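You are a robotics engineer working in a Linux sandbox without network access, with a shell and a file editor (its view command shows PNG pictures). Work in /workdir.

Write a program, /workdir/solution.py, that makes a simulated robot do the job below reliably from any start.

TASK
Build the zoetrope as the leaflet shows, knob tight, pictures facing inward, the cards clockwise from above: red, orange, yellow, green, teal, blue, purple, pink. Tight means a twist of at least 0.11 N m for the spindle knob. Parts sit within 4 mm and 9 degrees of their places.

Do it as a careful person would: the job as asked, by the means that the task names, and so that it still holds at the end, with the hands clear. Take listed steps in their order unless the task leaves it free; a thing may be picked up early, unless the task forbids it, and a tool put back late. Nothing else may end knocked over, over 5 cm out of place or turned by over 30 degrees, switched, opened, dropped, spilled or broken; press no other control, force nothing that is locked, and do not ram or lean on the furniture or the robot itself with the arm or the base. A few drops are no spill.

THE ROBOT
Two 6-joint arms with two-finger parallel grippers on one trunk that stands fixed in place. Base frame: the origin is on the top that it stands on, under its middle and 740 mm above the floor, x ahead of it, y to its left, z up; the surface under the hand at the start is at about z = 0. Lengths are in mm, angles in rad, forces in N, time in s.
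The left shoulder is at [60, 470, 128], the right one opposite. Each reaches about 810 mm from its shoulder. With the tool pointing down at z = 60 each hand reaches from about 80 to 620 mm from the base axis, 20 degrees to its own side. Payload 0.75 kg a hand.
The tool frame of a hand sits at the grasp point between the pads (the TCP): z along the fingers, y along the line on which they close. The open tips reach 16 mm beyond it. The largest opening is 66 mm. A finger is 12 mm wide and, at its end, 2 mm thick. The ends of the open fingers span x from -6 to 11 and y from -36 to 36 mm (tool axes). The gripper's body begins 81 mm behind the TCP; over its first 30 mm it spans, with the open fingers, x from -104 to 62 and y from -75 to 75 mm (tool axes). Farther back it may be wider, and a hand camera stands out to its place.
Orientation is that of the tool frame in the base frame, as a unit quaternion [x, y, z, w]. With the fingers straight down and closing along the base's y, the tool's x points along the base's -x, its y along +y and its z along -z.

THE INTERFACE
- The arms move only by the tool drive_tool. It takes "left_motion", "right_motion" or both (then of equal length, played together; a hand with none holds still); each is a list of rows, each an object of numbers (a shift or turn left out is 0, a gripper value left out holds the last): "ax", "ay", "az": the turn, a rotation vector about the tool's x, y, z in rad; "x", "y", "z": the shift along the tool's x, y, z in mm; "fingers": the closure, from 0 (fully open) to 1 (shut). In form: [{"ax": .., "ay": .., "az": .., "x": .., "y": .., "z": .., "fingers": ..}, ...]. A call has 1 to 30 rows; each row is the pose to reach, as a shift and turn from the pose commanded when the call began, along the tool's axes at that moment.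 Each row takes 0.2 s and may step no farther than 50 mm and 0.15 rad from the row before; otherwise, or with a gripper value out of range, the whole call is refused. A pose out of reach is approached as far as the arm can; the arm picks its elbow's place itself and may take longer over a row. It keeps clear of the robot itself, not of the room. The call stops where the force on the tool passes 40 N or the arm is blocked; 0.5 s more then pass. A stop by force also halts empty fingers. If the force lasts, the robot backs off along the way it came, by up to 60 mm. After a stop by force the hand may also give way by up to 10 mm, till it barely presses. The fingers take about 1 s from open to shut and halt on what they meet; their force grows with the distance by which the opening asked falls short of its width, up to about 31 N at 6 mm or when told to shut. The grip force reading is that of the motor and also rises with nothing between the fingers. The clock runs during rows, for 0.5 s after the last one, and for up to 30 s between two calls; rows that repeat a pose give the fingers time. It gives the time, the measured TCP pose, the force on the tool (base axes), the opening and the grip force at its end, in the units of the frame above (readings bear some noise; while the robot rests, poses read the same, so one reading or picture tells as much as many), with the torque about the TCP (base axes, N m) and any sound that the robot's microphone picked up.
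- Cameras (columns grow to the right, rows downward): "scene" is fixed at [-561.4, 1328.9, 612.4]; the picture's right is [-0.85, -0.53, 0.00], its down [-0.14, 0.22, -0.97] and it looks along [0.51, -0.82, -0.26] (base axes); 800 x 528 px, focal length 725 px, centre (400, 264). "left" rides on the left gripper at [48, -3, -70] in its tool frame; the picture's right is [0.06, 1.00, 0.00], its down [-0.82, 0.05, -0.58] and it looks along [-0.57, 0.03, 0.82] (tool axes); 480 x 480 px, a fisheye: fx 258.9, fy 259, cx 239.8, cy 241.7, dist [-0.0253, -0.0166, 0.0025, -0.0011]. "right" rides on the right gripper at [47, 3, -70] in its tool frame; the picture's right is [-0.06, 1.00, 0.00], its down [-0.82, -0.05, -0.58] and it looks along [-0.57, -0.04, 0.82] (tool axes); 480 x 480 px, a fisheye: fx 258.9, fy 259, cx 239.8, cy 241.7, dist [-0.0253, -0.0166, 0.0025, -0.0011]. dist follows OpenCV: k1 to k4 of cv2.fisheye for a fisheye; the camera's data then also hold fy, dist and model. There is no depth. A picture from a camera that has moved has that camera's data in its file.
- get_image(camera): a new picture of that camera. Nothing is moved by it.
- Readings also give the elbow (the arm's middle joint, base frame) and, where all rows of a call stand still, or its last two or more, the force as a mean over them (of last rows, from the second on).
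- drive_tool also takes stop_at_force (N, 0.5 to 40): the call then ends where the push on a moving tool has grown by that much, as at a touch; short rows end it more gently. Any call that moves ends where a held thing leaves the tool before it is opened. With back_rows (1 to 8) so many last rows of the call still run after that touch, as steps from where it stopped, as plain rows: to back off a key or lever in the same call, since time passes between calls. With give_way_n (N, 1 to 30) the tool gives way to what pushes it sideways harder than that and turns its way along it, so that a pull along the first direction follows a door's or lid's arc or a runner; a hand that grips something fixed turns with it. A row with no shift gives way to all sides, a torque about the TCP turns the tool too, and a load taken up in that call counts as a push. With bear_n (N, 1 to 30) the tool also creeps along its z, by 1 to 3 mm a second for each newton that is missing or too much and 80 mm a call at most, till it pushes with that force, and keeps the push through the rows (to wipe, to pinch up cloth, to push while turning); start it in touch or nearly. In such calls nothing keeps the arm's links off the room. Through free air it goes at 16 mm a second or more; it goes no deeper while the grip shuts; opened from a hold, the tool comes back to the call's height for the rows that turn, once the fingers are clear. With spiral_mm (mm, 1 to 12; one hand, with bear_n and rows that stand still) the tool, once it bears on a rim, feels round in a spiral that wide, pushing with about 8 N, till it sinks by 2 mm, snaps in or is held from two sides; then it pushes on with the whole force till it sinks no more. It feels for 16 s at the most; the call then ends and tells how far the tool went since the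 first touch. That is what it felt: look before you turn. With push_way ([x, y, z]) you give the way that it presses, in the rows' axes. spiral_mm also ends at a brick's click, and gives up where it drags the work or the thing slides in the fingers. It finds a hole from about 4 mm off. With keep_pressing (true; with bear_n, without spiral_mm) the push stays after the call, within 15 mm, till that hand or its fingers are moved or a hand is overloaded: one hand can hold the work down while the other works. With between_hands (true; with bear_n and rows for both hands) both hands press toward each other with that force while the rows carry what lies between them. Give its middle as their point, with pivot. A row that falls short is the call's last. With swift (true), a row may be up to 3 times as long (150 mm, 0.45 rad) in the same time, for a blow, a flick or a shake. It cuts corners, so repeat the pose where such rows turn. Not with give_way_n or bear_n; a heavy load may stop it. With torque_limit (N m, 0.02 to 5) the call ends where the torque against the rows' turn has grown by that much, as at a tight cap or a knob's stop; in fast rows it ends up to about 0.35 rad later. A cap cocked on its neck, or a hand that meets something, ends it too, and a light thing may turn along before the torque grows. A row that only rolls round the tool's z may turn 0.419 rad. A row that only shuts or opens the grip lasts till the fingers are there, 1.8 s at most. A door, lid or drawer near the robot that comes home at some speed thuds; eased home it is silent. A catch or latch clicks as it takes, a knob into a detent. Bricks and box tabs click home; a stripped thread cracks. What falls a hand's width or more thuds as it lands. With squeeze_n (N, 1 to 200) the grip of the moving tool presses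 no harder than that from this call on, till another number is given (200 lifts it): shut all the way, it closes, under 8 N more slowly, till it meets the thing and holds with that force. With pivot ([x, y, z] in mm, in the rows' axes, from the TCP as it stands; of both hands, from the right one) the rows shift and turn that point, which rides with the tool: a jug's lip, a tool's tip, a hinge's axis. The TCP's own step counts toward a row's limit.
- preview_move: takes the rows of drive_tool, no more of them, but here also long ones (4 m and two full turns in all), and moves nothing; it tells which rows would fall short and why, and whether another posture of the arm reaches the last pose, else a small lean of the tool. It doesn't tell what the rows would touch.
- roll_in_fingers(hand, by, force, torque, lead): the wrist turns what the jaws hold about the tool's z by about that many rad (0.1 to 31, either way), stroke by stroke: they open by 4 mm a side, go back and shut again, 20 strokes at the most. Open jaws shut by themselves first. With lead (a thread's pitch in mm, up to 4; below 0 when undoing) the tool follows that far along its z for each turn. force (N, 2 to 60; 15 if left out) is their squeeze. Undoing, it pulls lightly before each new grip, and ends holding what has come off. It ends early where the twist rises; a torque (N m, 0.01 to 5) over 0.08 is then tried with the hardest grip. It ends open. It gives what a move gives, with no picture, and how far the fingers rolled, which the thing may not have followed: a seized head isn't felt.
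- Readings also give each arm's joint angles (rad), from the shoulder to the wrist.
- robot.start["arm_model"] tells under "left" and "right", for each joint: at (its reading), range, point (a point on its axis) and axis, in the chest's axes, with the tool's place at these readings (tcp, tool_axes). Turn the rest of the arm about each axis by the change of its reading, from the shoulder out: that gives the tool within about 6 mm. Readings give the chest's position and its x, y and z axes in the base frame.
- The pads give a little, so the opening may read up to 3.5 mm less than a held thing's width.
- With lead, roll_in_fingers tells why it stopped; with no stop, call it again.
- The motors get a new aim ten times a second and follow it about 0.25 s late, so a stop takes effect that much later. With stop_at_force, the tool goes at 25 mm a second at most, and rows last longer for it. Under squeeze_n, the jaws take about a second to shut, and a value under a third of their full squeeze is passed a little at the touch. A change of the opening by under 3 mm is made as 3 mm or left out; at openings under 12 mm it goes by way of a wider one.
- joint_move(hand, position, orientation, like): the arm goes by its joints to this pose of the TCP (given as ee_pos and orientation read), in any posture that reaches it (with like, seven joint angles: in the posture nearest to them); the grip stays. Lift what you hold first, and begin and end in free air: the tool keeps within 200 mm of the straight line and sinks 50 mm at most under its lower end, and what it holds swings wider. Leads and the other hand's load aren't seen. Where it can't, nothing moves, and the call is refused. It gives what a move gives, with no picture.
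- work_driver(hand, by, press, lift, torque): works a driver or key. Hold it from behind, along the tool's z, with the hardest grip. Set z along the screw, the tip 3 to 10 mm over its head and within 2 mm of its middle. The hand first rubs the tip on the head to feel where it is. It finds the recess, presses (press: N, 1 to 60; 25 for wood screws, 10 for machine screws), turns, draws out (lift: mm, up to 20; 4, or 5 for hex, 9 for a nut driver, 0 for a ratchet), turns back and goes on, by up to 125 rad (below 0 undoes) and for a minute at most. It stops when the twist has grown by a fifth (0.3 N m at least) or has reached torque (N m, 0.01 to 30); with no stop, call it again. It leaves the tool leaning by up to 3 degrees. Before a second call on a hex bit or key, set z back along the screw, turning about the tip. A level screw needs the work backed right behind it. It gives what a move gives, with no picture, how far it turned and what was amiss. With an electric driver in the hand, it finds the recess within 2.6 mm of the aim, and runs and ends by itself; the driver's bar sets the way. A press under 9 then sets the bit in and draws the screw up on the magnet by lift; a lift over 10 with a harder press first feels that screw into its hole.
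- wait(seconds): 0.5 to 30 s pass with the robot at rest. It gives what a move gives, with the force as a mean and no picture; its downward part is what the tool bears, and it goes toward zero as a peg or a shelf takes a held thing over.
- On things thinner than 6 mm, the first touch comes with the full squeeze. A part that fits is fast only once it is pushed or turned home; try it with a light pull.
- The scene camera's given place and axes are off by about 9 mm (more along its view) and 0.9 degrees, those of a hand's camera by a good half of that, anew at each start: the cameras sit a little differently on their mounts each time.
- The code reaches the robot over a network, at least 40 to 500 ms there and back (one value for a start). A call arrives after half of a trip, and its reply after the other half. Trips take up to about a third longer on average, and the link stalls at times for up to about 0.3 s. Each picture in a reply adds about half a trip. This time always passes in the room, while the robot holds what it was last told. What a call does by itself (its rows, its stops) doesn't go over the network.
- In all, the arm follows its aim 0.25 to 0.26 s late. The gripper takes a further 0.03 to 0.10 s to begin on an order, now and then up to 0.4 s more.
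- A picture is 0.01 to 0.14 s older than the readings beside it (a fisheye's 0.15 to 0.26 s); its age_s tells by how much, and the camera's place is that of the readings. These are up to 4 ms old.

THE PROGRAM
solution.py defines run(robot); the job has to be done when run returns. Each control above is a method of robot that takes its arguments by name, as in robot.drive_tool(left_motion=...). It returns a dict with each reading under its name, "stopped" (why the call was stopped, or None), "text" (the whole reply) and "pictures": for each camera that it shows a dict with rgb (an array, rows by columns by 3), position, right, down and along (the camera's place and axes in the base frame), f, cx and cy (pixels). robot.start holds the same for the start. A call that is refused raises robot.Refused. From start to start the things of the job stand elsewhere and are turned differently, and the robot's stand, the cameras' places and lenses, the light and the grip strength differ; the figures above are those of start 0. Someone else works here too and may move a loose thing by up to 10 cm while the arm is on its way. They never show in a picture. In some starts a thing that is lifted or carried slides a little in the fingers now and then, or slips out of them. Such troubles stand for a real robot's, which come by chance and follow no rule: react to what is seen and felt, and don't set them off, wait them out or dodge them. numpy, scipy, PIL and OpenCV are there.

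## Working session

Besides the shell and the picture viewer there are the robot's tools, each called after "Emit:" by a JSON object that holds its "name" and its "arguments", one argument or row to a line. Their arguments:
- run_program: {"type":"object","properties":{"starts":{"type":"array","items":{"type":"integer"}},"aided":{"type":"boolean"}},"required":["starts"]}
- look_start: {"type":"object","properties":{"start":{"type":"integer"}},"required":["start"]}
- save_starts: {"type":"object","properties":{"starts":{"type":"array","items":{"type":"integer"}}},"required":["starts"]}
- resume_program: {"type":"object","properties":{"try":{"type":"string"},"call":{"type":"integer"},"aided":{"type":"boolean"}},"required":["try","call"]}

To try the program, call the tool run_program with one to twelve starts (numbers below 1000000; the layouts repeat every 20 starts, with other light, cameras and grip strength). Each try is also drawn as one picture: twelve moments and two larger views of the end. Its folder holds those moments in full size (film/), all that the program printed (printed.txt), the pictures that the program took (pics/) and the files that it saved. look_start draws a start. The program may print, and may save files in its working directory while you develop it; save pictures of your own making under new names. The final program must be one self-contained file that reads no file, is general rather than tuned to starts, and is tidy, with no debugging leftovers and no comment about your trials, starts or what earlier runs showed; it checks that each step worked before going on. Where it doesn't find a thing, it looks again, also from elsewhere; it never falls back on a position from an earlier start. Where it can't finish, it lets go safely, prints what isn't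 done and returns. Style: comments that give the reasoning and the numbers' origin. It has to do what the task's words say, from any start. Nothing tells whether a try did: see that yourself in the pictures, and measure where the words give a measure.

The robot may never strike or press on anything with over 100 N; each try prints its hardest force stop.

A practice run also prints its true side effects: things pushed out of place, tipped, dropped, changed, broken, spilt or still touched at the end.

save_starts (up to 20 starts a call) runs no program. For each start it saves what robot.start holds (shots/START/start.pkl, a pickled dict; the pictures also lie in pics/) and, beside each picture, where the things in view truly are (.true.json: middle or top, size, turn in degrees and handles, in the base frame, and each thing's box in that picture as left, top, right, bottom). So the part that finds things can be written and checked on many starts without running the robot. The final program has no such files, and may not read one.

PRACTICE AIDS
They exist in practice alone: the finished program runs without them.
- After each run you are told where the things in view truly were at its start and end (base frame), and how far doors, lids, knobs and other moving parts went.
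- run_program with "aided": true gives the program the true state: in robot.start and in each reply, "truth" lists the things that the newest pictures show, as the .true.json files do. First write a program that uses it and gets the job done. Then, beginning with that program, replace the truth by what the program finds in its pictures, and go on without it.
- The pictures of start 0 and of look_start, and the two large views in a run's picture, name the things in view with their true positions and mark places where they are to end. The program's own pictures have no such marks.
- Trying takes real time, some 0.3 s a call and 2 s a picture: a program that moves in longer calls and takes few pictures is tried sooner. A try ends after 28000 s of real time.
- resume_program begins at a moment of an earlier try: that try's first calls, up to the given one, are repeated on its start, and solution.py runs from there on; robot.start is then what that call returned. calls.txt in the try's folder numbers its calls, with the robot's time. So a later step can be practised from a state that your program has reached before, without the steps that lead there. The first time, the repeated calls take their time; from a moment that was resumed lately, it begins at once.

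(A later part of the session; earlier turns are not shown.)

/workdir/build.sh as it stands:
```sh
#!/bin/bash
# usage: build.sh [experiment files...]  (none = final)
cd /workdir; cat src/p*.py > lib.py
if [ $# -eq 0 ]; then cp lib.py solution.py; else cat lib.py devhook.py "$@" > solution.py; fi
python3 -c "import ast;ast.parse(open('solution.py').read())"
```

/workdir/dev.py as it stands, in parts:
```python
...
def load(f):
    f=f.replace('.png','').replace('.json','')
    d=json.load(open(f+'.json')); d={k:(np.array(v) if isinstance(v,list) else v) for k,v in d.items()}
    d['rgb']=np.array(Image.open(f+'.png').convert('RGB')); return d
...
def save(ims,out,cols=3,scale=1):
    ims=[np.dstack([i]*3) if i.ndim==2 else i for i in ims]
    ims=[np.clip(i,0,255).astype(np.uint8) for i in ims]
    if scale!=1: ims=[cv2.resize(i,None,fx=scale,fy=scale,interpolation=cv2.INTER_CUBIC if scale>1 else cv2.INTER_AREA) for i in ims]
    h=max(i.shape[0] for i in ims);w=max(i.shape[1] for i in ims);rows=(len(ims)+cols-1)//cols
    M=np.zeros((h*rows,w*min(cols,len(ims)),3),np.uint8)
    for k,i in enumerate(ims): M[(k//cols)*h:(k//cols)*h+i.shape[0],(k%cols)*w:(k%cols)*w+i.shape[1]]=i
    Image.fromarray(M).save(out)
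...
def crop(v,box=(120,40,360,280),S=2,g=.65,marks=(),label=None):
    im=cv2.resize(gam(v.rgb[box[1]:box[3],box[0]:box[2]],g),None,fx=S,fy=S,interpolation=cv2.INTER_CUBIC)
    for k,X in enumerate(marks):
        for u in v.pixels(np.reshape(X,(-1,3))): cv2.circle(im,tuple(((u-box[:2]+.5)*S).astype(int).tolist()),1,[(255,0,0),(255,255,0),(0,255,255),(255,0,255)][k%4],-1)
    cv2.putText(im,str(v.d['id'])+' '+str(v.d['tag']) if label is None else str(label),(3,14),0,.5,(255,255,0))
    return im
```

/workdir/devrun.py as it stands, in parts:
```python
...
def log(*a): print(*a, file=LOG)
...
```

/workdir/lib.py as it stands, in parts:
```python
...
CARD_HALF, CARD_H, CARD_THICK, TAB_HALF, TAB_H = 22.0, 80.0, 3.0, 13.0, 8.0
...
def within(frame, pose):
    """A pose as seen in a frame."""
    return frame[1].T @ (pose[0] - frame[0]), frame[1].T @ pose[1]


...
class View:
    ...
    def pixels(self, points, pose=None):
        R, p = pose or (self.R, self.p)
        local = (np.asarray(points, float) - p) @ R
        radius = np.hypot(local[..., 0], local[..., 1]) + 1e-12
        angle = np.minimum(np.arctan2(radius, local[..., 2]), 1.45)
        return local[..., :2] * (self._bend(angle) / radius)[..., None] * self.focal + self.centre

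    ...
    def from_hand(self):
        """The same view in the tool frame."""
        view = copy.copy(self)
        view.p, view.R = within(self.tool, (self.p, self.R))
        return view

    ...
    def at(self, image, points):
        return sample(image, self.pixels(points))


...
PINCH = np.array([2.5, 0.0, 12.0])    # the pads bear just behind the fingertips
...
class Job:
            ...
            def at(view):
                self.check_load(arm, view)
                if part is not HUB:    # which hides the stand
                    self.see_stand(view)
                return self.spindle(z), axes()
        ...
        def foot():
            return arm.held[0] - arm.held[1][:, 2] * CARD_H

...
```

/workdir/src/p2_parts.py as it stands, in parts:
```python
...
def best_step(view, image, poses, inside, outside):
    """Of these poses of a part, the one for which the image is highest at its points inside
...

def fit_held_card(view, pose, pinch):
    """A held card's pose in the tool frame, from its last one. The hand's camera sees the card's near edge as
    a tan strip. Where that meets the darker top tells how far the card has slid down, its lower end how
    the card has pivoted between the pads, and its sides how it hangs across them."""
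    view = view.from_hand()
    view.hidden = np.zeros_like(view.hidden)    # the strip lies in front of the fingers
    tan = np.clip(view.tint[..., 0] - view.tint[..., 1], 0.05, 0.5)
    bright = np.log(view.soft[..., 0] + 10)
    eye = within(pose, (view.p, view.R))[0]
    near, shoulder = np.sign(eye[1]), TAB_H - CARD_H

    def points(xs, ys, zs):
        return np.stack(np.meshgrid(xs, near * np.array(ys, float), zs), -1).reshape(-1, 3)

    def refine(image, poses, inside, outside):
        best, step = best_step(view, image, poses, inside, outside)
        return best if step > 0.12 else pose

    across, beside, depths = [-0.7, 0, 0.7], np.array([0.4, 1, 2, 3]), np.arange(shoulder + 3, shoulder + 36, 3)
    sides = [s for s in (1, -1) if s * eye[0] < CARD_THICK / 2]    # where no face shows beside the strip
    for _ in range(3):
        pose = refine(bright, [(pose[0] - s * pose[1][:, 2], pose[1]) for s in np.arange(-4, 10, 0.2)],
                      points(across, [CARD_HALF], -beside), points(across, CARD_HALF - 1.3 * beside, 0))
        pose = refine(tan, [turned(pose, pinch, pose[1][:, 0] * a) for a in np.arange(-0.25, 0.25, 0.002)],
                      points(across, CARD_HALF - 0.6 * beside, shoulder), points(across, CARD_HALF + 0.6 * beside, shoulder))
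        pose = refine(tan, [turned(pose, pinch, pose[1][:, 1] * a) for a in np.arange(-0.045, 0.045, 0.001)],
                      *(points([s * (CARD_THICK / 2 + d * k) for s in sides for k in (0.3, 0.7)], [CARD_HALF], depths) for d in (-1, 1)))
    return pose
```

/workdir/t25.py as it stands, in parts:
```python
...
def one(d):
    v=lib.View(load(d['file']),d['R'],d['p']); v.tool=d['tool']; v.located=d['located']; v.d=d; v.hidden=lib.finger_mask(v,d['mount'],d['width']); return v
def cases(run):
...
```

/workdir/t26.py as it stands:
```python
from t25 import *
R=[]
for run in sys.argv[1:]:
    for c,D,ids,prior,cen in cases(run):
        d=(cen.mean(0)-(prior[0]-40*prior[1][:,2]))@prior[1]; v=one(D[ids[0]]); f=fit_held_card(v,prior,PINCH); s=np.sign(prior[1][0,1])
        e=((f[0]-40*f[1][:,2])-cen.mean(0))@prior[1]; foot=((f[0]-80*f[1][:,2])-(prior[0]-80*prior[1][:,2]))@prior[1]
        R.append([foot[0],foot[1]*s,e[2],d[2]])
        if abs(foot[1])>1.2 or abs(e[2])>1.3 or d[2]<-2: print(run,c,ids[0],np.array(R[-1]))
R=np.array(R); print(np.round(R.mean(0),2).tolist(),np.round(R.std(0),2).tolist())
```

Emit:
{"name": "run_program", "arguments": {
  "starts": [1,2,4,7,8],
  "aided": true
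}}

```text
start 1: the program ran to its end; ended at 347 s after 296 calls; force stops 0; side effects: none; picture: runs/024_start1/film.png
truly, at the start (base frame, mm): bearing collar middle [135.0, -113.0, 8.0], turned 36.0 degrees; slotted turntable middle [264.0, 150.0, 22.0], turned -115.0 degrees; red picture card middle [433.0, 161.0, 49.0], turned -90.0 degrees; orange picture card middle [348.0, -199.0, 49.0], turned -90.0 degrees; yellow picture card middle [433.0, -184.0, 49.0], turned -90.0 degrees; green picture card middle [433.0, 91.0, 49.0], turned -90.0 degrees; teal picture card middle [348.0, -284.0, 49.0], turned -90.0 degrees; blue picture card middle [433.0, -324.0, 49.0], turned -90.0 degrees; purple picture card middle [433.0, 231.0, 49.0], turned -90.0 degrees; pink picture card middle [433.0, -254.0, 49.0], turned -90.0 degrees; spindle knob middle [275.0, -103.0, 14.0], turned 178.0 degrees; spindle stand middle [358.0, -49.0, 45.0], turned -90.0 degrees; zoetrope kit board middle [348.0, -49.0, 13.0], turned -90.0 degrees; zoetrope leaflet middle [653.0, -136.0, 133.0], turned -94.0 degrees
truly, at the end (base frame, mm): bearing collar middle [135.0, -113.0, 8.0], turned 36.0 degrees; slotted turntable middle [264.0, 150.0, 22.0], turned -115.0 degrees; red picture card middle [433.0, 161.0, 49.0], turned -90.0 degrees; orange picture card middle [348.0, -199.0, 49.0], turned -90.0 degrees; yellow picture card middle [433.0, -184.0, 49.0], turned -90.0 degrees; green picture card middle [433.0, 91.0, 49.0], turned -90.0 degrees; teal picture card middle [348.0, -284.0, 49.0], turned -90.0 degrees; blue picture card middle [433.0, -324.0, 49.0], turned -90.0 degrees; purple picture card middle [433.0, 231.0, 49.0], turned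 -90.0 degrees; pink picture card middle [433.0, -254.0, 49.0], turned -90.0 degrees; spindle knob middle [275.0, -103.0, 14.0], turned 178.0 degrees; spindle stand middle [358.0, -49.0, 45.0], turned -90.0 degrees; zoetrope kit board middle [348.0, -49.0, 13.0], turned -90.0 degrees; zoetrope leaflet middle [653.0, -136.0, 133.0], turned -94.0 degrees

start 2: the program ran to its end; ended at 413 s after 296 calls; force stops 0; side effects: none; picture: runs/024_start2/film.png
truly, at the start (base frame, mm): bearing collar middle [209.0, -67.0, 15.0], turned -21.0 degrees; slotted turntable middle [250.0, 272.0, 22.0], turned 2.0 degrees; red picture card middle [383.0, 161.0, 49.0], turned -90.0 degrees; orange picture card middle [298.0, -199.0, 49.0], turned -90.0 degrees; yellow picture card middle [383.0, -184.0, 49.0], turned -90.0 degrees; green picture card middle [383.0, 91.0, 49.0], turned -90.0 degrees; teal picture card middle [298.0, -284.0, 49.0], turned -90.0 degrees; blue picture card middle [383.0, -324.0, 49.0], turned -90.0 degrees; purple picture card middle [383.0, 231.0, 49.0], turned -90.0 degrees; pink picture card middle [383.0, -254.0, 49.0], turned -90.0 degrees; spindle knob middle [173.0, -219.0, 14.0], turned -122.0 degrees; spindle stand middle [308.0, -49.0, 45.0], turned -90.0 degrees; zoetrope kit board middle [298.0, -49.0, 13.0], turned -90.0 degrees; zoetrope leaflet middle [603.0, 17.0, 133.0], turned -85.0 degrees
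truly, at the end (base frame, mm): bearing collar middle [209.0, -67.0, 15.0], turned -21.0 degrees; slotted turntable middle [250.0, 272.0, 22.0], turned 2.0 degrees; red picture card middle [383.0, 161.0, 49.0], turned -90.0 degrees; orange picture card middle [298.0, -199.0, 49.0], turned -90.0 degrees; yellow picture card middle [383.0, -184.0, 49.0], turned -90.0 degrees; green picture card middle [383.0, 91.0, 49.0], turned -90.0 degrees; teal picture card middle [298.0, -284.0, 49.0], turned -90.0 degrees; blue picture card middle [383.0, -324.0, 49.0], turned -90.0 degrees; purple picture card middle [383.0, 231.0, 49.0], turned -90.0 degrees; pink picture card middle [383.0, -254.0, 49.0], turned -90.0 degrees; spindle knob middle [173.0, -219.0, 14.0], turned -122.0 degrees; spindle stand middle [308.0, -49.0, 45.0], turned -90.0 degrees; zoetrope kit board middle [298.0, -49.0, 13.0], turned -90.0 degrees; zoetrope leaflet middle [603.0, 17.0, 133.0], turned -85.0 degrees

start 4: the program ran to its end; ended at 381 s after 296 calls; force stops 0; side effects: none; picture: runs/024_start4/film.png
truly, at the start (base frame, mm): bearing collar middle [211.0, -168.0, 13.0], turned -104.0 degrees; slotted turntable middle [306.0, 122.0, 22.0], turned 34.0 degrees; red picture card middle [433.0, 161.0, 49.0], turned -90.0 degrees; orange picture card middle [348.0, -199.0, 49.0], turned -90.0 degrees; yellow picture card middle [433.0, -184.0, 49.0], turned -90.0 degrees; green picture card middle [433.0, 91.0, 49.0], turned -90.0 degrees; teal picture card middle [348.0, -284.0, 49.0], turned -90.0 degrees; blue picture card middle [433.0, -324.0, 49.0], turned -90.0 degrees; purple picture card middle [433.0, 231.0, 49.0], turned -90.0 degrees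; pink picture card middle [433.0, -254.0, 49.0], turned -90.0 degrees; spindle knob middle [475.0, -325.0, 14.0], turned -132.0 degrees; spindle stand middle [358.0, -49.0, 45.0], turned -90.0 degrees; zoetrope kit board middle [348.0, -49.0, 13.0], turned -90.0 degrees; zoetrope leaflet middle [648.0, -51.0, 133.0], turned -81.0 degrees
truly, at the end (base frame, mm): bearing collar middle [211.0, -168.0, 13.0], turned -104.0 degrees; slotted turntable middle [306.0, 122.0, 22.0], turned 34.0 degrees; red picture card middle [433.0, 161.0, 49.0], turned -90.0 degrees; orange picture card middle [348.0, -199.0, 49.0], turned -90.0 degrees; yellow picture card middle [433.0, -184.0, 49.0], turned -90.0 degrees; green picture card middle [433.0, 91.0, 49.0], turned -90.0 degrees; teal picture card middle [348.0, -284.0, 49.0], turned -90.0 degrees; blue picture card middle [433.0, -324.0, 49.0], turned -90.0 degrees; purple picture card middle [433.0, 231.0, 49.0], turned -90.0 degrees; pink picture card middle [433.0, -254.0, 49.0], turned -90.0 degrees; spindle knob middle [475.0, -325.0, 14.0], turned -132.0 degrees; spindle stand middle [358.0, -49.0, 45.0], turned -90.0 degrees; zoetrope kit board middle [348.0, -49.0, 13.0], turned -90.0 degrees; zoetrope leaflet middle [648.0, -51.0, 133.0], turned -81.0 degrees

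start 7: the program ran to its end; ended at 436 s after 296 calls; force stops 0; side effects: none; picture: runs/024_start7/film.png
truly, at the start (base frame, mm): bearing collar middle [144.0, -52.0, 8.0], turned -139.0 degrees; slotted turntable middle [245.0, 132.0, 22.0], turned 103.0 degrees; red picture card middle [433.0, 161.0, 49.0], turned -90.0 degrees; orange picture card middle [348.0, -199.0, 49.0], turned -90.0 degrees; yellow picture card middle [433.0, -184.0, 49.0], turned -90.0 degrees; green picture card middle [433.0, 91.0, 49.0], turned -90.0 degrees; teal picture card middle [348.0, -284.0, 49.0], turned -90.0 degrees; blue picture card middle [433.0, -324.0, 49.0], turned -90.0 degrees; purple picture card middle [433.0, 231.0, 49.0], turned -90.0 degrees; pink picture card middle [433.0, -254.0, 49.0], turned -90.0 degrees; spindle knob middle [271.0, -193.0, 14.0], turned 1.0 degrees; spindle stand middle [358.0, -49.0, 45.0], turned -90.0 degrees; zoetrope kit board middle [348.0, -49.0, 13.0], turned -90.0 degrees; zoetrope leaflet middle [636.0, -33.0, 133.0], turned -93.0 degrees
truly, at the end (base frame, mm): bearing collar middle [144.0, -52.0, 8.0], turned -139.0 degrees; slotted turntable middle [245.0, 132.0, 22.0], turned 103.0 degrees; red picture card middle [433.0, 161.0, 49.0], turned -90.0 degrees; orange picture card middle [348.0, -199.0, 49.0], turned -90.0 degrees; yellow picture card middle [433.0, -184.0, 49.0], turned -90.0 degrees; green picture card middle [433.0, 91.0, 49.0], turned -90.0 degrees; teal picture card middle [348.0, -284.0, 49.0], turned -90.0 degrees; blue picture card middle [433.0, -324.0, 49.0], turned -90.0 degrees; purple picture card middle [433.0, 231.0, 49.0], turned -90.0 degrees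; pink picture card middle [433.0, -254.0, 49.0], turned -90.0 degrees; spindle knob middle [271.0, -193.0, 14.0], turned 1.0 degrees; spindle stand middle [358.0, -49.0, 45.0], turned -90.0 degrees; zoetrope kit board middle [348.0, -49.0, 13.0], turned -90.0 degrees; zoetrope leaflet middle [636.0, -33.0, 133.0], turned -93.0 degrees

start 8: the program ran to its end; ended at 364 s after 296 calls; force stops 0; side effects: none; picture: runs/024_start8/film.png
truly, at the start (base frame, mm): bearing collar middle [157.0, -163.0, 8.0], turned 150.0 degrees; slotted turntable middle [269.0, 170.0, 22.0], turned -80.0 degrees; red picture card middle [433.0, 161.0, 49.0], turned -90.0 degrees; orange picture card middle [348.0, -199.0, 49.0], turned -90.0 degrees; yellow picture card middle [433.0, -184.0, 49.0], turned -90.0 degrees; green picture card middle [433.0, 91.0, 49.0], turned -90.0 degrees; teal picture card middle [348.0, -284.0, 49.0], turned -90.0 degrees; blue picture card middle [433.0, -324.0, 49.0], turned -90.0 degrees; purple picture card middle [433.0, 231.0, 49.0], turned -90.0 degrees; pink picture card middle [433.0, -254.0, 49.0], turned -90.0 degrees; spindle knob middle [476.0, -203.0, 14.0], turned -29.0 degrees; spindle stand middle [358.0, -49.0, 45.0], turned -90.0 degrees; zoetrope kit board middle [348.0, -49.0, 13.0], turned -90.0 degrees; zoetrope leaflet middle [639.0, 69.0, 133.0], turned -92.0 degrees
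truly, at the end (base frame, mm): bearing collar middle [157.0, -163.0, 8.0], turned 150.0 degrees; slotted turntable middle [269.0, 170.0, 22.0], turned -80.0 degrees; red picture card middle [433.0, 161.0, 49.0], turned -90.0 degrees; orange picture card middle [348.0, -199.0, 49.0], turned -90.0 degrees; yellow picture card middle [433.0, -184.0, 49.0], turned -90.0 degrees; green picture card middle [433.0, 91.0, 49.0], turned -90.0 degrees; teal picture card middle [348.0, -284.0, 49.0], turned -90.0 degrees; blue picture card middle [433.0, -324.0, 49.0], turned -90.0 degrees; purple picture card middle [433.0, 231.0, 49.0], turned -90.0 degrees; pink picture card middle [433.0, -254.0, 49.0], turned -90.0 degrees; spindle knob middle [476.0, -203.0, 14.0], turned -29.0 degrees; spindle stand middle [358.0, -49.0, 45.0], turned -90.0 degrees; zoetrope kit board middle [348.0, -49.0, 13.0], turned -90.0 degrees; zoetrope leaflet middle [639.0, 69.0, 133.0], turned -92.0 degrees
```

```bash
cd /workdir && cat > t28.py <<'E'
import pickle,glob,numpy as np,sys
np.set_printoptions(precision=1,suppress=True,linewidth=200)
def ways(r):
    turned,way,run=r['q0'],np.zeros(6),np.zeros(6)
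    for q in r['path']:
        m=np.abs(q-turned)>6e-4; w=np.where(m,np.sign(q-turned),way); run=np.where(w!=way,0,run)+np.where(m,np.abs(q-turned),0); way,turned=w,np.where(m,q,turned)
    return way,turned,run
def loadall(n): return {(d[-1],h):[r for r in pickle.load(open(d+'/rec.pkl','rb')) if r['hand']==h] for d in sorted(glob.glob('runs/%s_*'%n)) for h in('left','right')}
if __name__=='__main__':
  A=loadall(sys.argv[1])
  for key,R in A.items():
    out=[]
    for j in range(5):
        s=''
        for w in(1,-1):
            e=[(r['q']-ways(r)[1])[j]*1e3 for r in R if r['tag'] in('down5','down3','up','lower','nudge') and ways(r)[0][j]==w]
            s+='%+5.1f(%.1f)'%(np.mean(e),np.std(e)) if e else ' '*10
        out.append(s)
    rel=np.array([r['q']-r['q0'] for r in R if r['tag']=='relax'])*1e3
    print(key[0],key[1][0],' |'.join(out),'relax',rel.mean(0)[:5],rel.std(0)[:5])
E
python3 t28.py 024
```

```text
1 l  +0.3(1.0) +0.9(1.2) | +0.5(3.1) +0.5(2.8) | -3.5(5.6) -4.6(8.3) | -1.6(2.9) -2.7(2.7) | +2.7(4.8) +1.4(4.7) relax [ 0.  -0.  -1.5 -0.4  2.6] [0.3 0.9 4.2 1.5 4.5]
1 r  -0.3(0.9) +0.1(0.7) | +1.1(3.1) -1.3(2.9) | +2.6(5.3) +3.0(7.0) | -0.5(2.6) -2.1(3.0) | -1.1(5.4) -2.3(4.5) relax [ 0.   0.1  0.3 -0.3 -0.1] [0.3 0.6 1.9 1.7 3.3]
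2 l  -1.4(0.7) +1.6(1.6) | -0.3(2.0) +0.1(2.4) | -0.1(5.1) +1.6(4.0) | -1.4(3.0) -0.2(2.1) | -0.9(3.6) -0.5(4.7) relax [-0.1  0.1  0.5 -1.3 -0.4] [0.6 0.9 2.  1.7 2.6]
2 r  -0.3(2.3) +0.5(1.5) | +2.0(2.1) +0.4(2.8) | -4.9(4.0) -3.0(3.4) | -1.5(2.6) -1.2(3.1) | +2.2(2.7) +4.3(3.9) relax [-0.2  0.2 -0.6 -0.1  1.6] [0.6 0.8 2.4 1.8 2.7]
4 l  -1.3(1.2) +1.3(0.8) | +1.1(2.6) +0.4(2.7) | -1.3(5.3) +1.6(5.8) | -2.0(2.6) -0.3(2.4) | -0.6(4.6) +1.6(3.7) relax [ 0.   0.1  0.6 -0.1  0.2] [0.3 1.1 3.6 1.3 3.7]
4 r  +0.2(1.6) +1.3(2.5) | +2.3(2.4) -0.3(2.9) | -2.4(5.8) -3.5(6.4) | -1.8(2.9) +0.6(2.7) | +1.2(4.1) +2.4(4.7) relax [ 0.1  0.1 -0.2 -0.1  1.4] [0.6 0.7 1.7 0.6 2.5]
7 l  -0.7(0.0) +0.4(0.5) | +0.6(1.9) -2.0(2.7) | -1.8(4.2) +0.1(3.9) | -1.7(2.9) -0.8(2.5) | +0.3(3.5) +3.3(3.6) relax [-0.1  0.1 -0.3 -0.2  1.6] [0.7 0.8 1.9 1.6 2.5]
7 r  -1.2(0.9) +1.0(0.8) | +0.5(2.2) -0.1(1.6) | -0.7(3.8) -3.5(4.1) | -1.6(2.3) -0.6(3.4) | +2.1(3.8) +2.6(3.6) relax [-0.1  0.3 -0.2 -0.2  1.5] [0.5 0.8 1.3 1.2 2.3]
8 l  -0.4(0.9) +0.6(1.2) | -0.8(2.4) -1.8(3.6) | +3.1(5.2) +2.2(4.6) | -0.1(2.7) -0.1(2.4) | -2.1(3.5) -0.4(4.4) relax [-0.1  0.3 -0.1  0.1  0.5] [0.4 1.  2.3 1.3 2.7]
8 r  +0.6(0.8) +0.7(1.0) | +0.7(1.9) -2.0(2.8) | +0.3(4.1) +1.1(4.0) | -2.2(2.4) -2.5(2.5) | -1.4(3.1) -0.2(4.1) relax [ 0.1  0.2  0.2 -0.6 -0.7] [0.3 0.7 1.7 1.5 2.8]
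```

```bash
cd /workdir && python3 - <<'E'
from t28 import *
np.set_printoptions(precision=0,suppress=True,linewidth=200,floatmode='fixed')
A=loadall('024')
for r in A['1','left'][:51]:
    if r['path'] is None: print('   relax','dq',(r['q']-r['q0'])*1e3,'dc',(r['c']-r['c0'])*1e3); continue
    w,t,run=ways(r); e=r['q']-t
    print(r['tag'].ljust(6),'run',run*w*1e3,'err',e*1e3,'xyz',np.round((r['J']@e)[:3],1).tolist())
E
```

```text
travel run [ -254.    97.   -46.   419.    23. -1893.] err [-4. -1.  6. -1. -5. -2.] xyz [1.3, 1.9, -1.5]
   relax dq [ 0.  0. -2. -3.  3.  0.] dc [ -1. -15.  13.  -5.  -7.   1.]
down5  run [  4.   7.  41.  11. -45. -17.] err [ 1.  4. -8. -8.  5.  6.] xyz [0.8, 0.1, -0.5]
   relax dq [ 0.  0.  0. -5.  4.  5.] dc [ -1. -10. -15. -11.   8.   9.]
down3  run [ -1.   0.  33.  18. -38. -23.] err [-1.  0. -5. -6.  4.  1.] xyz [1.0, 0.7, 1.3]
   relax dq [ 0.  0.  0. -3.  2.  0.] dc [  2.  -0. -12.  -9.   7.   4.]
up     run [  1.  -3. -13.   5.  14.   7.] err [-1. -1.  4. -0. -2. -4.] xyz [-0.0, 0.6, -0.7]
down3  run [  1.   5.  14.   4. -18.  -4.] err [-1.  0. -1. -1. -1. -1.] xyz [0.7, 0.1, 0.2]
   relax dq [ 0.  0.  3.  0.  0. -2.] dc [ -3. -14.  -8.  -4.   2.   2.]
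nudge  run [ 0.  0.  0. -5.  1.  1.] err [ 0.  0.  0.  2.  3. -3.] xyz [-0.7, 0.1, -0.0]
   relax dq [0. 0. 0. 0. 0. 0.] dc [ 0.  0.  0.  5.  1. -6.]
nudge  run [ 0.  0.  0.  5. -5. -3.] err [ 0.  0.  0. -2. -4.  2.] xyz [0.9, -0.1, 0.1]
   relax dq [0. 0. 0. 0. 0. 0.] dc [ 0. -0. -0. -5. -2.  4.]
nudge  run [ 0.  0.  0. -4. -2.  0.] err [ 0.  0.  0. -8.  2.  1.] xyz [0.4, 1.3, -0.6]
   relax dq [0. 0. 0. 0. 0. 0.] dc [ 0.  0.  0. -4.  5.  1.]
lower  run [  0.   8.  31.   6. -37. -15.] err [ 0. -1.  0. -6. -1.  3.] xyz [0.8, 0.8, 0.2]
   relax dq [ 0.  0.  0. -5.  0.  4.] dc [  0. -16.  -7.  -9.   1.   5.]
up     run [  0. -18. -89. -15. 101.  39.] err [ 0.  3. -5. -1.  7.  1.] xyz [-0.3, 0.2, -0.2]
travel run [ 308.  108. -244. -421.   76. 1182.] err [ 1. -3.  4.  4. -4. -4.] xyz [-1.2, -0.6, 0.2]
   relax dq [  0.   4. -12.   0.  10.   2.] dc [ -1. -18.  11.   7.  -6.  -6.]
down5  run [ -1.  -4.  65.  -6. -61.   7.] err [-0. -3. -2.  1. -2.  1.] xyz [0.4, -0.5, 2.9]
   relax dq [ 0. -2. -2.  0.  6.  0.] dc [ 2. 13. -9.  4.  1. -2.]
down3  run [  0.   6.  37.  -2. -37.   2.] err [ 0. -1.  0. -4. -2. -0.] xyz [0.8, 0.1, 0.6]
   relax dq [ 0.  0. -2.  0.  6.  0.] dc [  0. -16.  -7.  -1.   0.  -3.]
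up     run [  0.   0. -21.   5.  19.  -2.] err [  0.  -1. -14.  -1.   8.  -0.] xyz [0.8, -0.7, 5.4]
down3  run [  0.   2.  37.   0. -31.   2.] err [ 0.  1.  1.  0. -5. -2.] xyz [0.4, -0.7, -0.8]
   relax dq [0. 0. 0. 0. 3. 0.] dc [  0. -14.  -6.   0.  -3.  -5.]
nudge  run [0. 0. 0. 1. 4. 0.] err [ 0.  0.  0. -1. -4.  0.] xyz [0.5, -0.5, 0.3]
   relax dq [ 0.  0. -1.  0.  2.  0.] dc [ 0. -0. -0. -4. -6.  0.]
nudge  run [ 0.  0.  0. -2.  0.  0.] err [ 0.  0. -2. -3.  2.  0.] xyz [0.4, 0.3, 0.6]
   relax dq [0. 0. 0. 0. 0. 0.] dc [ 0. -0. -2.  0.  2.  0.]
nudge  run [ 0.  0.  0. -2.  2.  0.] err [ 0.  0.  0.  2. -2.  0.] xyz [-0.0, -0.5, 0.2]
   relax dq [ 0. -2.  2.  0.  0.  0.] dc [ 0. -0. -0.  5. -5.  0.]
lower  run [  0.   3.  39.  -2. -41.   4.] err [ 0.  1. -4. -5.  2.  2.] xyz [1.0, 0.2, 0.6]
   relax dq [ 0.  0. -9.  2. 13.  0.] dc [  0. -14. -11.  -2.   5.  -1.]
up     run [   0.    2. -117.    5.  116.  -12.] err [ 0.  5. -9.  3.  6. -4.] xyz [-0.0, -0.9, 0.1]
travel run [  82.  176. -237.   66.  169. -119.] err [ 3. -1.  2. -3.  4.  7.] xyz [-1.7, 0.2, -0.3]
   relax dq [ 0.  0. -7. -2.  8. -1.] dc [  1. -17.   9.  -6.   1.   9.]
down5  run [ -3.  -8.  75.   4. -73.  -4.] err [ 0.  4. -7. -2.  7.  4.] xyz [0.3, 0.2, -0.3]
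   relax dq [ 0. -2.  3.  0. -4.  0.] dc [  2.  20. -14.  -6.   9.   6.]
down3  run [  0.  -5.  42.   2. -38.  -3.] err [  0.   7. -24.   0.  16.   3.] xyz [0.6, -1.1, 3.7]
   relax dq [ 0. -2.  7.  0. -5.  0.] dc [  0.  23. -31.  -3.  19.   5.]
up     run [ 0. -3. -9.  0. 14. -4.] err [  0.   2. -23.  -4.  15.  -0.] xyz [1.2, -0.4, 6.1]
down3  run [  0.  -3.  49.   4. -40.   1.] err [ 1. -4. -4. -2.  2.  6.] xyz [-0.0, -0.3, 3.6]
   relax dq [ 0.  0. -1.  0.  2.  0.] dc [  1.  12. -11.  -5.   5.   4.]
nudge  run [0. 0. 0. 3. 1. 0.] err [ 0.  0. -5.  1.  6.  0.] xyz [-0.2, 0.2, 1.4]
   relax dq [ 0.  0. -4.  1.  7.  0.] dc [ 0.  0. -5. -3.  3.  0.]
nudge  run [0. 0. 0. 1. 4. 0.] err [ 0.  0. -2.  3. -3.  0.] xyz [-0.2, -1.1, 0.9]
   relax dq [ 0.  0. -3.  0.  2.  0.] dc [ 0. -0. -2.  0. -5.  0.]
nudge  run [ 0.  0.  0.  0. -1.  0.] err [ 0. -2. -2.  0. -1.  0.] xyz [0.2, -0.4, 2.0]
   relax dq [ 0.  2. -3.  0.  7.  0.] dc [ 0. -2. -2.  0.  2.  0.]
```

```bash
cd /workdir && python3 - <<'E'
from t28 import *
np.set_printoptions(precision=1,suppress=True,linewidth=200)
A=loadall('024')
# lag by posture: mean lag over all calls, per place
for key,R in A.items():
    blocks=[R[i:i+18] for i in range(0,len(R),18)]
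    if key[0] in '12':
      print(key)
      for b in blocks[:5]:
        lev=-b[5]['J'][2]; L=np.array([(r['q']-r['c']-r['fr'][0])*1e3 for r in b if r['tag']=='relax']); E=np.array([(r['q']-ways(r)[1])*1e3 for r in b if r['tag'] not in('relax','travel')])
        print('  lever',lev[1:5].round(),'relax lag',L.mean(0)[1:],'err',E.mean(0)[1:],'sd',E.std(0)[1:])
# autocorrelation of elbow error and its relation with the shoulder lead change
X=[]
for key,R in A.items():
    for a,b in zip(R,R[1:]):
        if b['tag'] in('down3','down5','lower','up'):
            w,t,run=ways(b); X.append(np.r_[(b['q']-t)*1e3,w,run*1e3,len(b['path']),b['tag']=='up'])
X=np.array(X)
for ws in(1,0,-1):
  for we in(1,-1):
    m=(X[:,7]==ws)&(X[:,8]==we); 
    if m.sum(): print('way sh',ws,'el',we,m.sum(),'mean',X[m,:6].mean(0),'sd',X[m,:6].std(0))
print(np.corrcoef(X[:,:6].T).round(1))
E
```

```text
('1', 'left')
  lever [528. 349. -64.  45.] relax lag [ 0.   0.1 -2.   1.1  0.9] err [ 0.6 -1.6 -3.3  1.5  0.7] sd [1.7 3.2 3.4 3.6 3. ]
  lever [583. 382.  17.  82.] relax lag [ 0.  -3.   0.3  5.   0.3] err [ 0.3 -3.3 -0.9  0.3 -0.4] sd [2.  4.8 2.4 4.2 1.5]
  lever [599. 361.   5.  62.] relax lag [-0.5 -0.4 -0.1  1.6 -0.4] err [ 1.1 -8.4 -0.7  5.5  1.9] sd [3.3 8.4 2.1 6.3 2.2]
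  lever [480. 337. -70.  34.] relax lag [ 0.  -0.6 -0.8  1.3  0.6] err [ 0.2 -1.8 -2.1  0.8  0.5] sd [1.4 4.6 1.4 2.8 3.3]
  lever [583. 382.  16.  82.] relax lag [-0.  -3.9  0.5  3.6  0.3] err [ 0.2 -2.2 -2.5  1.6  2.5] sd [1.9 4.9 2.6 3.1 2.6]
('1', 'right')
  lever [461. 330. -72.  28.] relax lag [-0.   0.4 -0.1 -1.  -0.4] err [-0.2  0.8 -2.  -0.8 -1. ] sd [2.  3.2 2.3 3.1 2.7]
  lever [505. 378.   5.  83.] relax lag [ 0.2 -0.3  0.5 -0.5 -0.1] err [-0.   0.1 -0.1  1.3 -0.9] sd [2.9 2.2 3.4 3.5 3.3]
  lever [515. 299.   0.  -1.] relax lag [-0.2  0.6 -0.2  0.5  0. ] err [ 0.4  3.7  0.1 -2.  -0.3] sd [3.4 7.7 1.6 6.4 0.4]
  lever [422. 314. -76.  14.] relax lag [ 0.  -0.4 -2.6  1.3  0.6] err [ 0.9 -0.7 -2.1 -0.9 -0.1] sd [2.4 3.1 2.3 3.3 2.1]
  lever [508. 379.   5.  85.] relax lag [ 0.2  1.2  0.1 -2.5  0.2] err [-1.1  0.3  0.9  0.1 -0. ] sd [1.8 3.1 2.2 4.  0.8]
('2', 'left')
  lever [527. 348. -64.  45.] relax lag [ 0.3  0.  -3.   0.8 -0.5] err [ 0.2 -0.6 -2.4  0.5  1.4] sd [1.4 3.3 3.5 3.1 3. ]
  lever [582. 382.  16.  82.] relax lag [ 0.3  0.  -1.   0.7  0. ] err [-0.8 -0.8  0.8  0.7 -0.5] sd [2.8 4.2 1.8 4.2 2.4]
  lever [599. 362.   5.  62.] relax lag [-0.8  3.1 -0.1 -4.4 -0.3] err [ 0.4 -1.2 -0.5  1.2 -0.2] sd [2.  7.6 1.6 6.6 2.3]
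  lever [479. 336. -70.  34.] relax lag [ 0.1  0.5 -0.1 -0.1 -1.5] err [-0.3  0.9 -1.7 -1.7 -0.4] sd [0.8 2.2 2.2 3.4 2.4]
  lever [583. 383.  16.  82.] relax lag [ 0.3  0.3 -1.5 -0.1  0.3] err [-0.4  1.5  0.5 -0.7 -1.3] sd [1.2 2.9 2.  2.3 1.8]
('2', 'right')
  lever [461. 330. -71.  29.] relax lag [ 0.3  0.8 -0.2 -0.1 -0.4] err [ 1.  -1.3 -3.3  1.8  1. ] sd [2.3 2.1 2.4 2.  3.5]
  lever [508. 378.   4.  83.] relax lag [ 0.  -0.4  1.5  1.3  0. ] err [-0.1 -1.8  1.1  2.  -2.4] sd [2.5 3.7 1.  4.5 2.6]
  lever [516. 299.   0.  -1.] relax lag [ 0.6 -1.4  0.   0.6  0. ] err [ 1.9 -4.4 -0.1  4.1  0. ] sd [1.8 4.1 1.7 4.  0. ]
  lever [421. 314. -76.  14.] relax lag [ 0.  -0.6 -2.5  3.4  2. ] err [ 0.9 -2.8 -2.3  1.6  0.4] sd [2.7 2.8 3.  2.7 2.9]
  lever [507. 379.   5.  84.] relax lag [ 0.  -0.2  1.1  0.9 -0.4] err [-0.5 -1.8 -0.1  2.9 -0.5] sd [2.4 4.1 3.1 3.5 2.7]
way sh 1 el 1 240 mean [ 0.2  0.8 -0.4 -1.7  0.8 -0. ] sd [1.1 2.5 5.  2.9 4.7 3.2]
way sh 1 el -1 38 mean [ 0.   0.9  2.2  0.3 -2.4  0.7] sd [0.6 3.1 6.7 1.9 4.7 2.4]
way sh 0 el 1 21 mean [-0.  -0.3 -0.7  0.2  1.8 -1.3] sd [0.8 0.7 5.3 2.4 4.5 2.5]
way sh 0 el -1 14 mean [-0.1 -0.5 -2.  -0.   1.9 -0.1] sd [0.8 0.7 5.8 1.8 5.5 1.5]
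way sh -1 el 1 59 mean [ 0.1  0.4 -3.1 -0.5  3.3  0.2] sd [0.9 2.9 6.6 1.8 5.3 2.5]
way sh -1 el -1 108 mean [ 0.  -1.1 -1.4 -1.8  1.1  0.3] sd [0.9 2.8 5.5 2.4 4.5 3.4]
[[ 1.   0.  -0.  -0.4 -0.   0.4]
 [ 0.   1.  -0.5 -0.   0.5  0. ]
 [-0.  -0.5  1.   0.1 -0.9 -0.1]
 [-0.4 -0.   0.1  1.   0.  -0.5]
 [-0.   0.5 -0.9  0.   1.   0.1]
 [ 0.4  0.  -0.1 -0.5  0.1  1. ]]
```

```bash
cd /workdir && ./build.sh devrun.py && cat > /tmp/a.py <<'E'
import sys; sys.path.insert(0,'/workdir')
from t25 import *
ims=[];ims2=[]
for run in ['022_start2','022_start7','022_start8']:
    for c,D,ids,prior,cen in cases(run):
        if c in('orange','green'):
            v=one(D[ids[0]]); vh=v.from_hand(); p=prior; s=np.sign(within(p,(vh.p,vh.R))[0][1])
            print(run,c,D[ids[0]]['hand'],'eye',within(p,(vh.p,vh.R))[0],'true-prior',(cen.mean(0)-(prior[0]-40*prior[1][:,2]))@prior[1])
            M=p[0]+np.array([[x,y*s,z] for x in(-1.5,1.5) for y,z in((-22,0),(22,0),(22,-72),(22,-36),(22,-5),(17,0))])@p[1].T
            u=vh.pixels(p[0]+p[1]@[0,22*s,0]).round().astype(int); ims.append(crop(vh,(u[0]-25,u[1]-40,u[0]+25,u[1]+40),4,marks=[M]))
            u=vh.pixels(p[0]+p[1]@[0,22*s,-72]).round().astype(int); ims2.append(crop(vh,(u[0]-16,u[1]-20,u[0]+17,u[1]+33),6,marks=[M]))
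save(ims+ims2,'v/a.png',6)
E
python3 /tmp/a.py
```

```text
022_start2 orange right eye [ -4.6 -71.   39.6] true-prior [ 0.1 -0.4 -0.3]
022_start2 green left eye [-5.9 73.  34.7] true-prior [-0.1 -1.   0.2]
022_start7 orange right eye [  0.2 -77.2  42.9] true-prior [ 0.  -0.3 -0.4]
022_start7 green left eye [-2.8 73.9 33.9] true-prior [-0.2  0.6 -0.9]
022_start8 orange right eye [ -3.6 -87.   42. ] true-prior [-0.4 -0.2 -0.5]
022_start8 green left eye [-3.4 74.1 39.8] true-prior [ 0.6 -1.3 -0.1]
```

View /workdir/v/a.png

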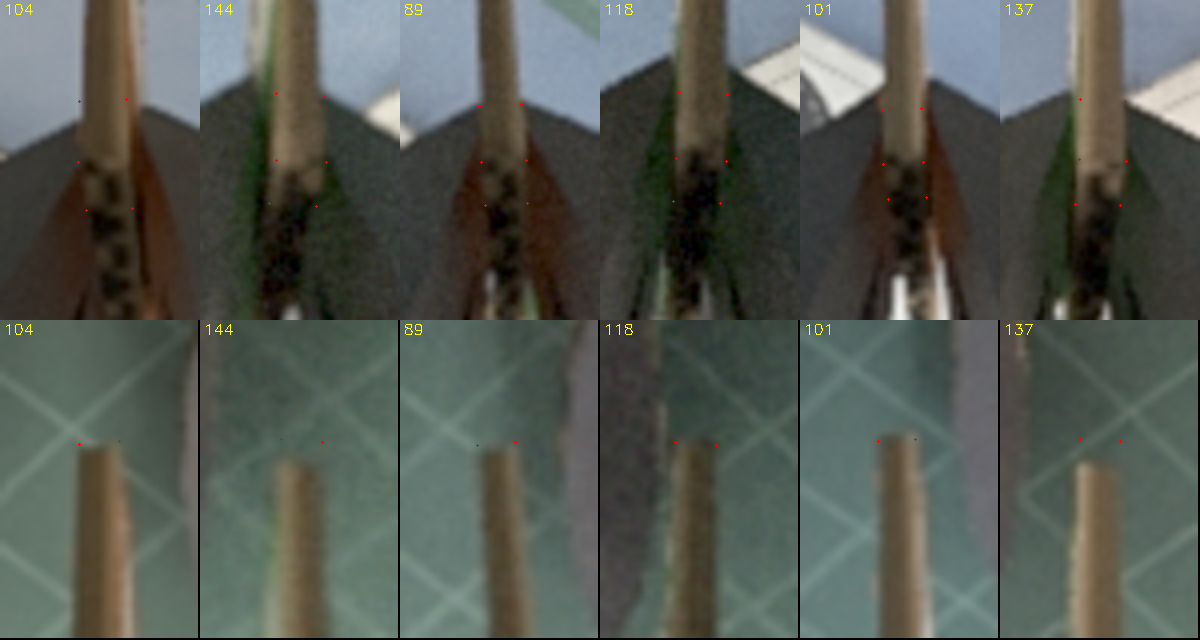

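```bash
cd /workdir && python3 - <<'E'
s=open('src/p2_parts.py').read()
i=s.index('def fit_held_card')
s=s[:i]+'''def fit_held_card(view, pose, pinch):
    """A held card's pose in the tool frame, from its last one. The hand's camera sees the card's near edge as
    a tan strip. Its upper end tells how far the card has slid down, its lower end how the card has pivoted."""
    view = view.from_hand()
    view.hidden = np.zeros_like(view.hidden)    # the strip lies in front of the fingers
    tan = np.clip(view.tint[..., 0] - view.tint[..., 1], 0.05, 0.5)
    bright = np.log(view.soft[..., 0] + 10)
    near = np.sign(within(pose, (view.p, view.R))[0][1])
    beside, shoulder = np.array([0.4, 1, 2, 3]), TAB_H - CARD_H
    dark_from = CARD_HALF - 2.0    # the card's top is mottled, and turns dark 2 mm behind the corner

    def points(ys, zs):
        return np.stack(np.meshgrid([-0.7, 0, 0.7], near * ys, zs), -1).reshape(-1, 3)

    def refine(image, poses, inside, outside):
        best, step = best_step(view, image, poses, inside, outside)
        return best if step > 0.12 else pose

    for _ in range(3):
        pose = refine(bright, [(pose[0] - s * pose[1][:, 2], pose[1]) for s in np.arange(-6, 10, 0.2)],
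                      points(dark_from + 1.3 * beside, 0), points(dark_from - 1.3 * beside, 0))
        pose = refine(tan, [turned(pose, pinch, pose[1][:, 0] * a) for a in np.arange(-0.25, 0.25, 0.002)],
                      points(CARD_HALF - 0.6 * beside, shoulder), points(CARD_HALF + 0.6 * beside, shoulder))
    return pose
'''
open('src/p2_parts.py','w').write(s)
E
./build.sh devrun.py; python3 t26.py 021_start3 021_start5 022_start{1,2,4,7,8}
```

```text
021_start3 red 71 [ 0.  -1.2  1.5 -0.5]
021_start3 orange 86 [ 0.   1.6  0.5 -0.3]
021_start3 yellow 103 [ 0.   3.  -0.2 -0.6]
021_start3 green 121 [ 0.  -1.5  1.9 -0.3]
021_start3 teal 140 [ 0.   2.   7.6 -0.4]
021_start3 blue 155 [ 0.   4.3  3.6 -0.4]
021_start5 orange 91 [ 0.   0.7  4.8 -0.6]
021_start5 yellow 106 [ 0.   1.3  9.  -0.6]
021_start5 teal 137 [ 0.   0.9  4.9 -0.5]
021_start5 blue 153 [ 0.   0.5  6.1 -0.5]
021_start5 pink 184 [ 0.   0.9  3.8 -0.6]
022_start1 blue 224 [ 0.  -0.3  1.6 -0.8]
022_start1 pink 261 [ 0.  -0.8  1.9 -0.5]
022_start2 yellow 125 [ 0.  -0.4  1.4 -0.6]
022_start2 green 144 [ 0.  -1.8  1.5  0.2]
022_start2 teal 175 [ 0.  -0.5  2.1 -0.5]
022_start2 blue 195 [ 0.  -0.4  1.4 -0.6]
022_start2 pink 229 [ 0.  -0.4  1.3 -0.5]
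022_start4 orange 144 [ 0.  -0.9  1.6 -0.2]
022_start4 yellow 167 [ 0.  -0.3  1.2 -2.8]
022_start4 blue 234 [ 0.  -0.8  1.6 -0.4]
022_start4 pink 274 [ 0.  -0.3  1.6 -2.6]
022_start7 yellow 104 [ 0.  -0.   1.7 -4.3]
022_start7 purple 176 [ 0.   0.1 -0.3 -3.9]
022_start7 pink 188 [ 0.  -0.9  2.2 -0.4]
022_start8 yellow 119 [ 0.   0.4  0.2 -5.8]
022_start8 green 137 [ 0.  -1.8  2.1 -0.1]
022_start8 pink 208 [ 0.   0.7  2.5 -3.3]
[0.0, -0.17, 1.47, -0.79] [0.0, 1.06, 1.91, 1.12]
```

```bash
cd /workdir && python3 - <<'E'
s=open('src/p2_parts.py').read()
i=s.index('def fit_held_card')
s=s[:i]+'''def fit_held_card(view, pose, pinch):
    """A held card's pose in the tool frame, from its last one. The hand's camera sees the card's near edge as
    an even tan strip. Where that meets the mottled top tells how far the card has slid down, and its
    lower end how the card has pivoted between the pads."""
    view = view.from_hand()
    view.hidden = np.zeros_like(view.hidden)    # the strip lies in front of the fingers
    tan = np.clip(view.tint[..., 0] - view.tint[..., 1], 0.05, 0.5)
    near = np.sign(within(pose, (view.p, view.R))[0][1])

    def points(ys, zs):
        return np.stack(np.meshgrid(near * np.array(ys, float), zs, [-0.7, 0, 0.7]), -1).reshape(-1, 3)[:, [2, 0, 1]]

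    heights, beside, shoulder = np.arange(-16, 7, 0.2), np.array([0.3, 0.6, 1.2, 1.8]), TAB_H - CARD_H
    for _ in range(3):
        darkest = view.at(view.soft[..., 0], pose[0] + points([CARD_HALF], heights) @ pose[1].T).reshape(-1, 3).min(1)
        drops = np.flatnonzero(darkest[15:] < 0.75 * darkest[:-15])    # within 3 mm
        if len(drops):
            pose = pose[0] + (heights[drops[0] + 15] - 0.3) * pose[1][:, 2], pose[1]
        best, step = best_step(view, tan, [turned(pose, pinch, pose[1][:, 0] * a) for a in np.arange(-0.25, 0.25, 0.002)],
                               points(CARD_HALF - beside, shoulder), points(CARD_HALF + beside, shoulder))
        pose = best if step > 0.12 else pose
    return pose
'''
open('src/p2_parts.py','w').write(s)
E
./build.sh devrun.py; python3 t26.py 021_start3 021_start5 022_start{1,2,4,7,8}
```

```text
021_start3 red 71 [ 0.  -1.6  0.8 -0.5]
021_start3 yellow 103 [ 0.   2.8 -1.5 -0.6]
021_start3 green 121 [ 0.  -1.8  1.6 -0.3]
021_start3 teal 140 [ 0.   0.5  1.5 -0.4]
021_start3 blue 155 [ 0.   3.1 -1.7 -0.4]
021_start3 purple 176 [ 0.  -1.4  0.1 -0. ]
021_start5 blue 153 [ 0.   0.4  4.5 -0.5]
021_start5 pink 184 [ 0.   0.7  2.3 -0.6]
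022_start2 green 144 [ 0.  -2.5  0.4  0.2]
022_start4 orange 144 [ 0.  -1.4  0.9 -0.2]
022_start4 yellow 167 [ 0.  -0.4  0.9 -2.8]
022_start4 blue 234 [ 0.  -1.3  0.7 -0.4]
022_start4 pink 274 [ 0.  -0.9  0.5 -2.6]
022_start7 yellow 104 [ 0.  -0.7  0.6 -4.3]
022_start7 blue 151 [ 0.  -1.4  0.4 -0.5]
022_start7 purple 176 [ 0.   0.  -0.4 -3.9]
022_start7 pink 188 [ 0.  -1.5  1.1 -0.4]
022_start8 yellow 119 [ 0.  -0.  -0.5 -5.8]
022_start8 green 137 [ 0.  -2.3  1.3 -0.1]
022_start8 pink 208 [ 0.  -0.1  1.6 -3.3]
[0.0, -0.55, 0.4, -0.79] [0.0, 0.96, 0.98, 1.12]
```

```bash
cd /workdir && cat > t26.py <<'E'
from t25 import *
R=[];ims=[]
for run in sys.argv[1:]:
    for c,D,ids,prior,cen in cases(run):
        d=(cen.mean(0)-(prior[0]-40*prior[1][:,2]))@prior[1]; v=one(D[ids[0]]); f=fit_held_card(v,prior,PINCH); s=np.sign(prior[1][0,1])
        e=((f[0]-40*f[1][:,2])-cen.mean(0))@prior[1]; foot=((f[0]-80*f[1][:,2])-(prior[0]-80*prior[1][:,2]))@prior[1]
        R.append([foot[1]*s,d[1]*s,e[1]*s,e[2],d[2]])
        if abs(foot[1])>2.2 or abs(e[2])>2:
            print(run,c,ids[0],np.array(R[-1])); vh=v.from_hand(); n=np.sign(within(prior,(vh.p,vh.R))[0][1])
            u=vh.pixels(prior[0]+prior[1]@[0,22*n,-36]).round().astype(int)
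            ims.append(crop(vh,(u[0]-25,u[1]-55,u[0]+25,u[1]+105),4,marks=[p[0]+np.array([[x,22*n,z] for x in(-1.5,1.5) for z in(0,-72)])@p[1].T for p in(prior,f)]))
R=np.array(R); print(np.round(R.mean(0),2).tolist(),np.round(R.std(0),2).tolist(),np.corrcoef(R[:,:2].T)[0,1]); save(ims,'v/a.png',7)
E
python3 t26.py 021_start3 021_start5 022_start{1,2,4,7,8}
```

```text
021_start3 yellow 103 [ 2.8  0.6  0.5 -1.5 -0.6]
021_start3 blue 155 [ 3.1  0.5  0.8 -1.7 -0.4]
021_start5 blue 153 [ 0.4 -0.6  0.7  4.5 -0.5]
021_start5 pink 184 [ 0.7 -0.3  0.5  2.3 -0.6]
022_start2 green 144 [-2.5 -1.   0.   0.4  0.2]
022_start8 green 137 [-2.3 -1.3  0.4  1.3 -0.1]
[-0.55, 0.01, -0.22, 0.4, -0.79] [0.96, 0.52, 0.48, 0.98, 1.12] 0.46119854997421916
```

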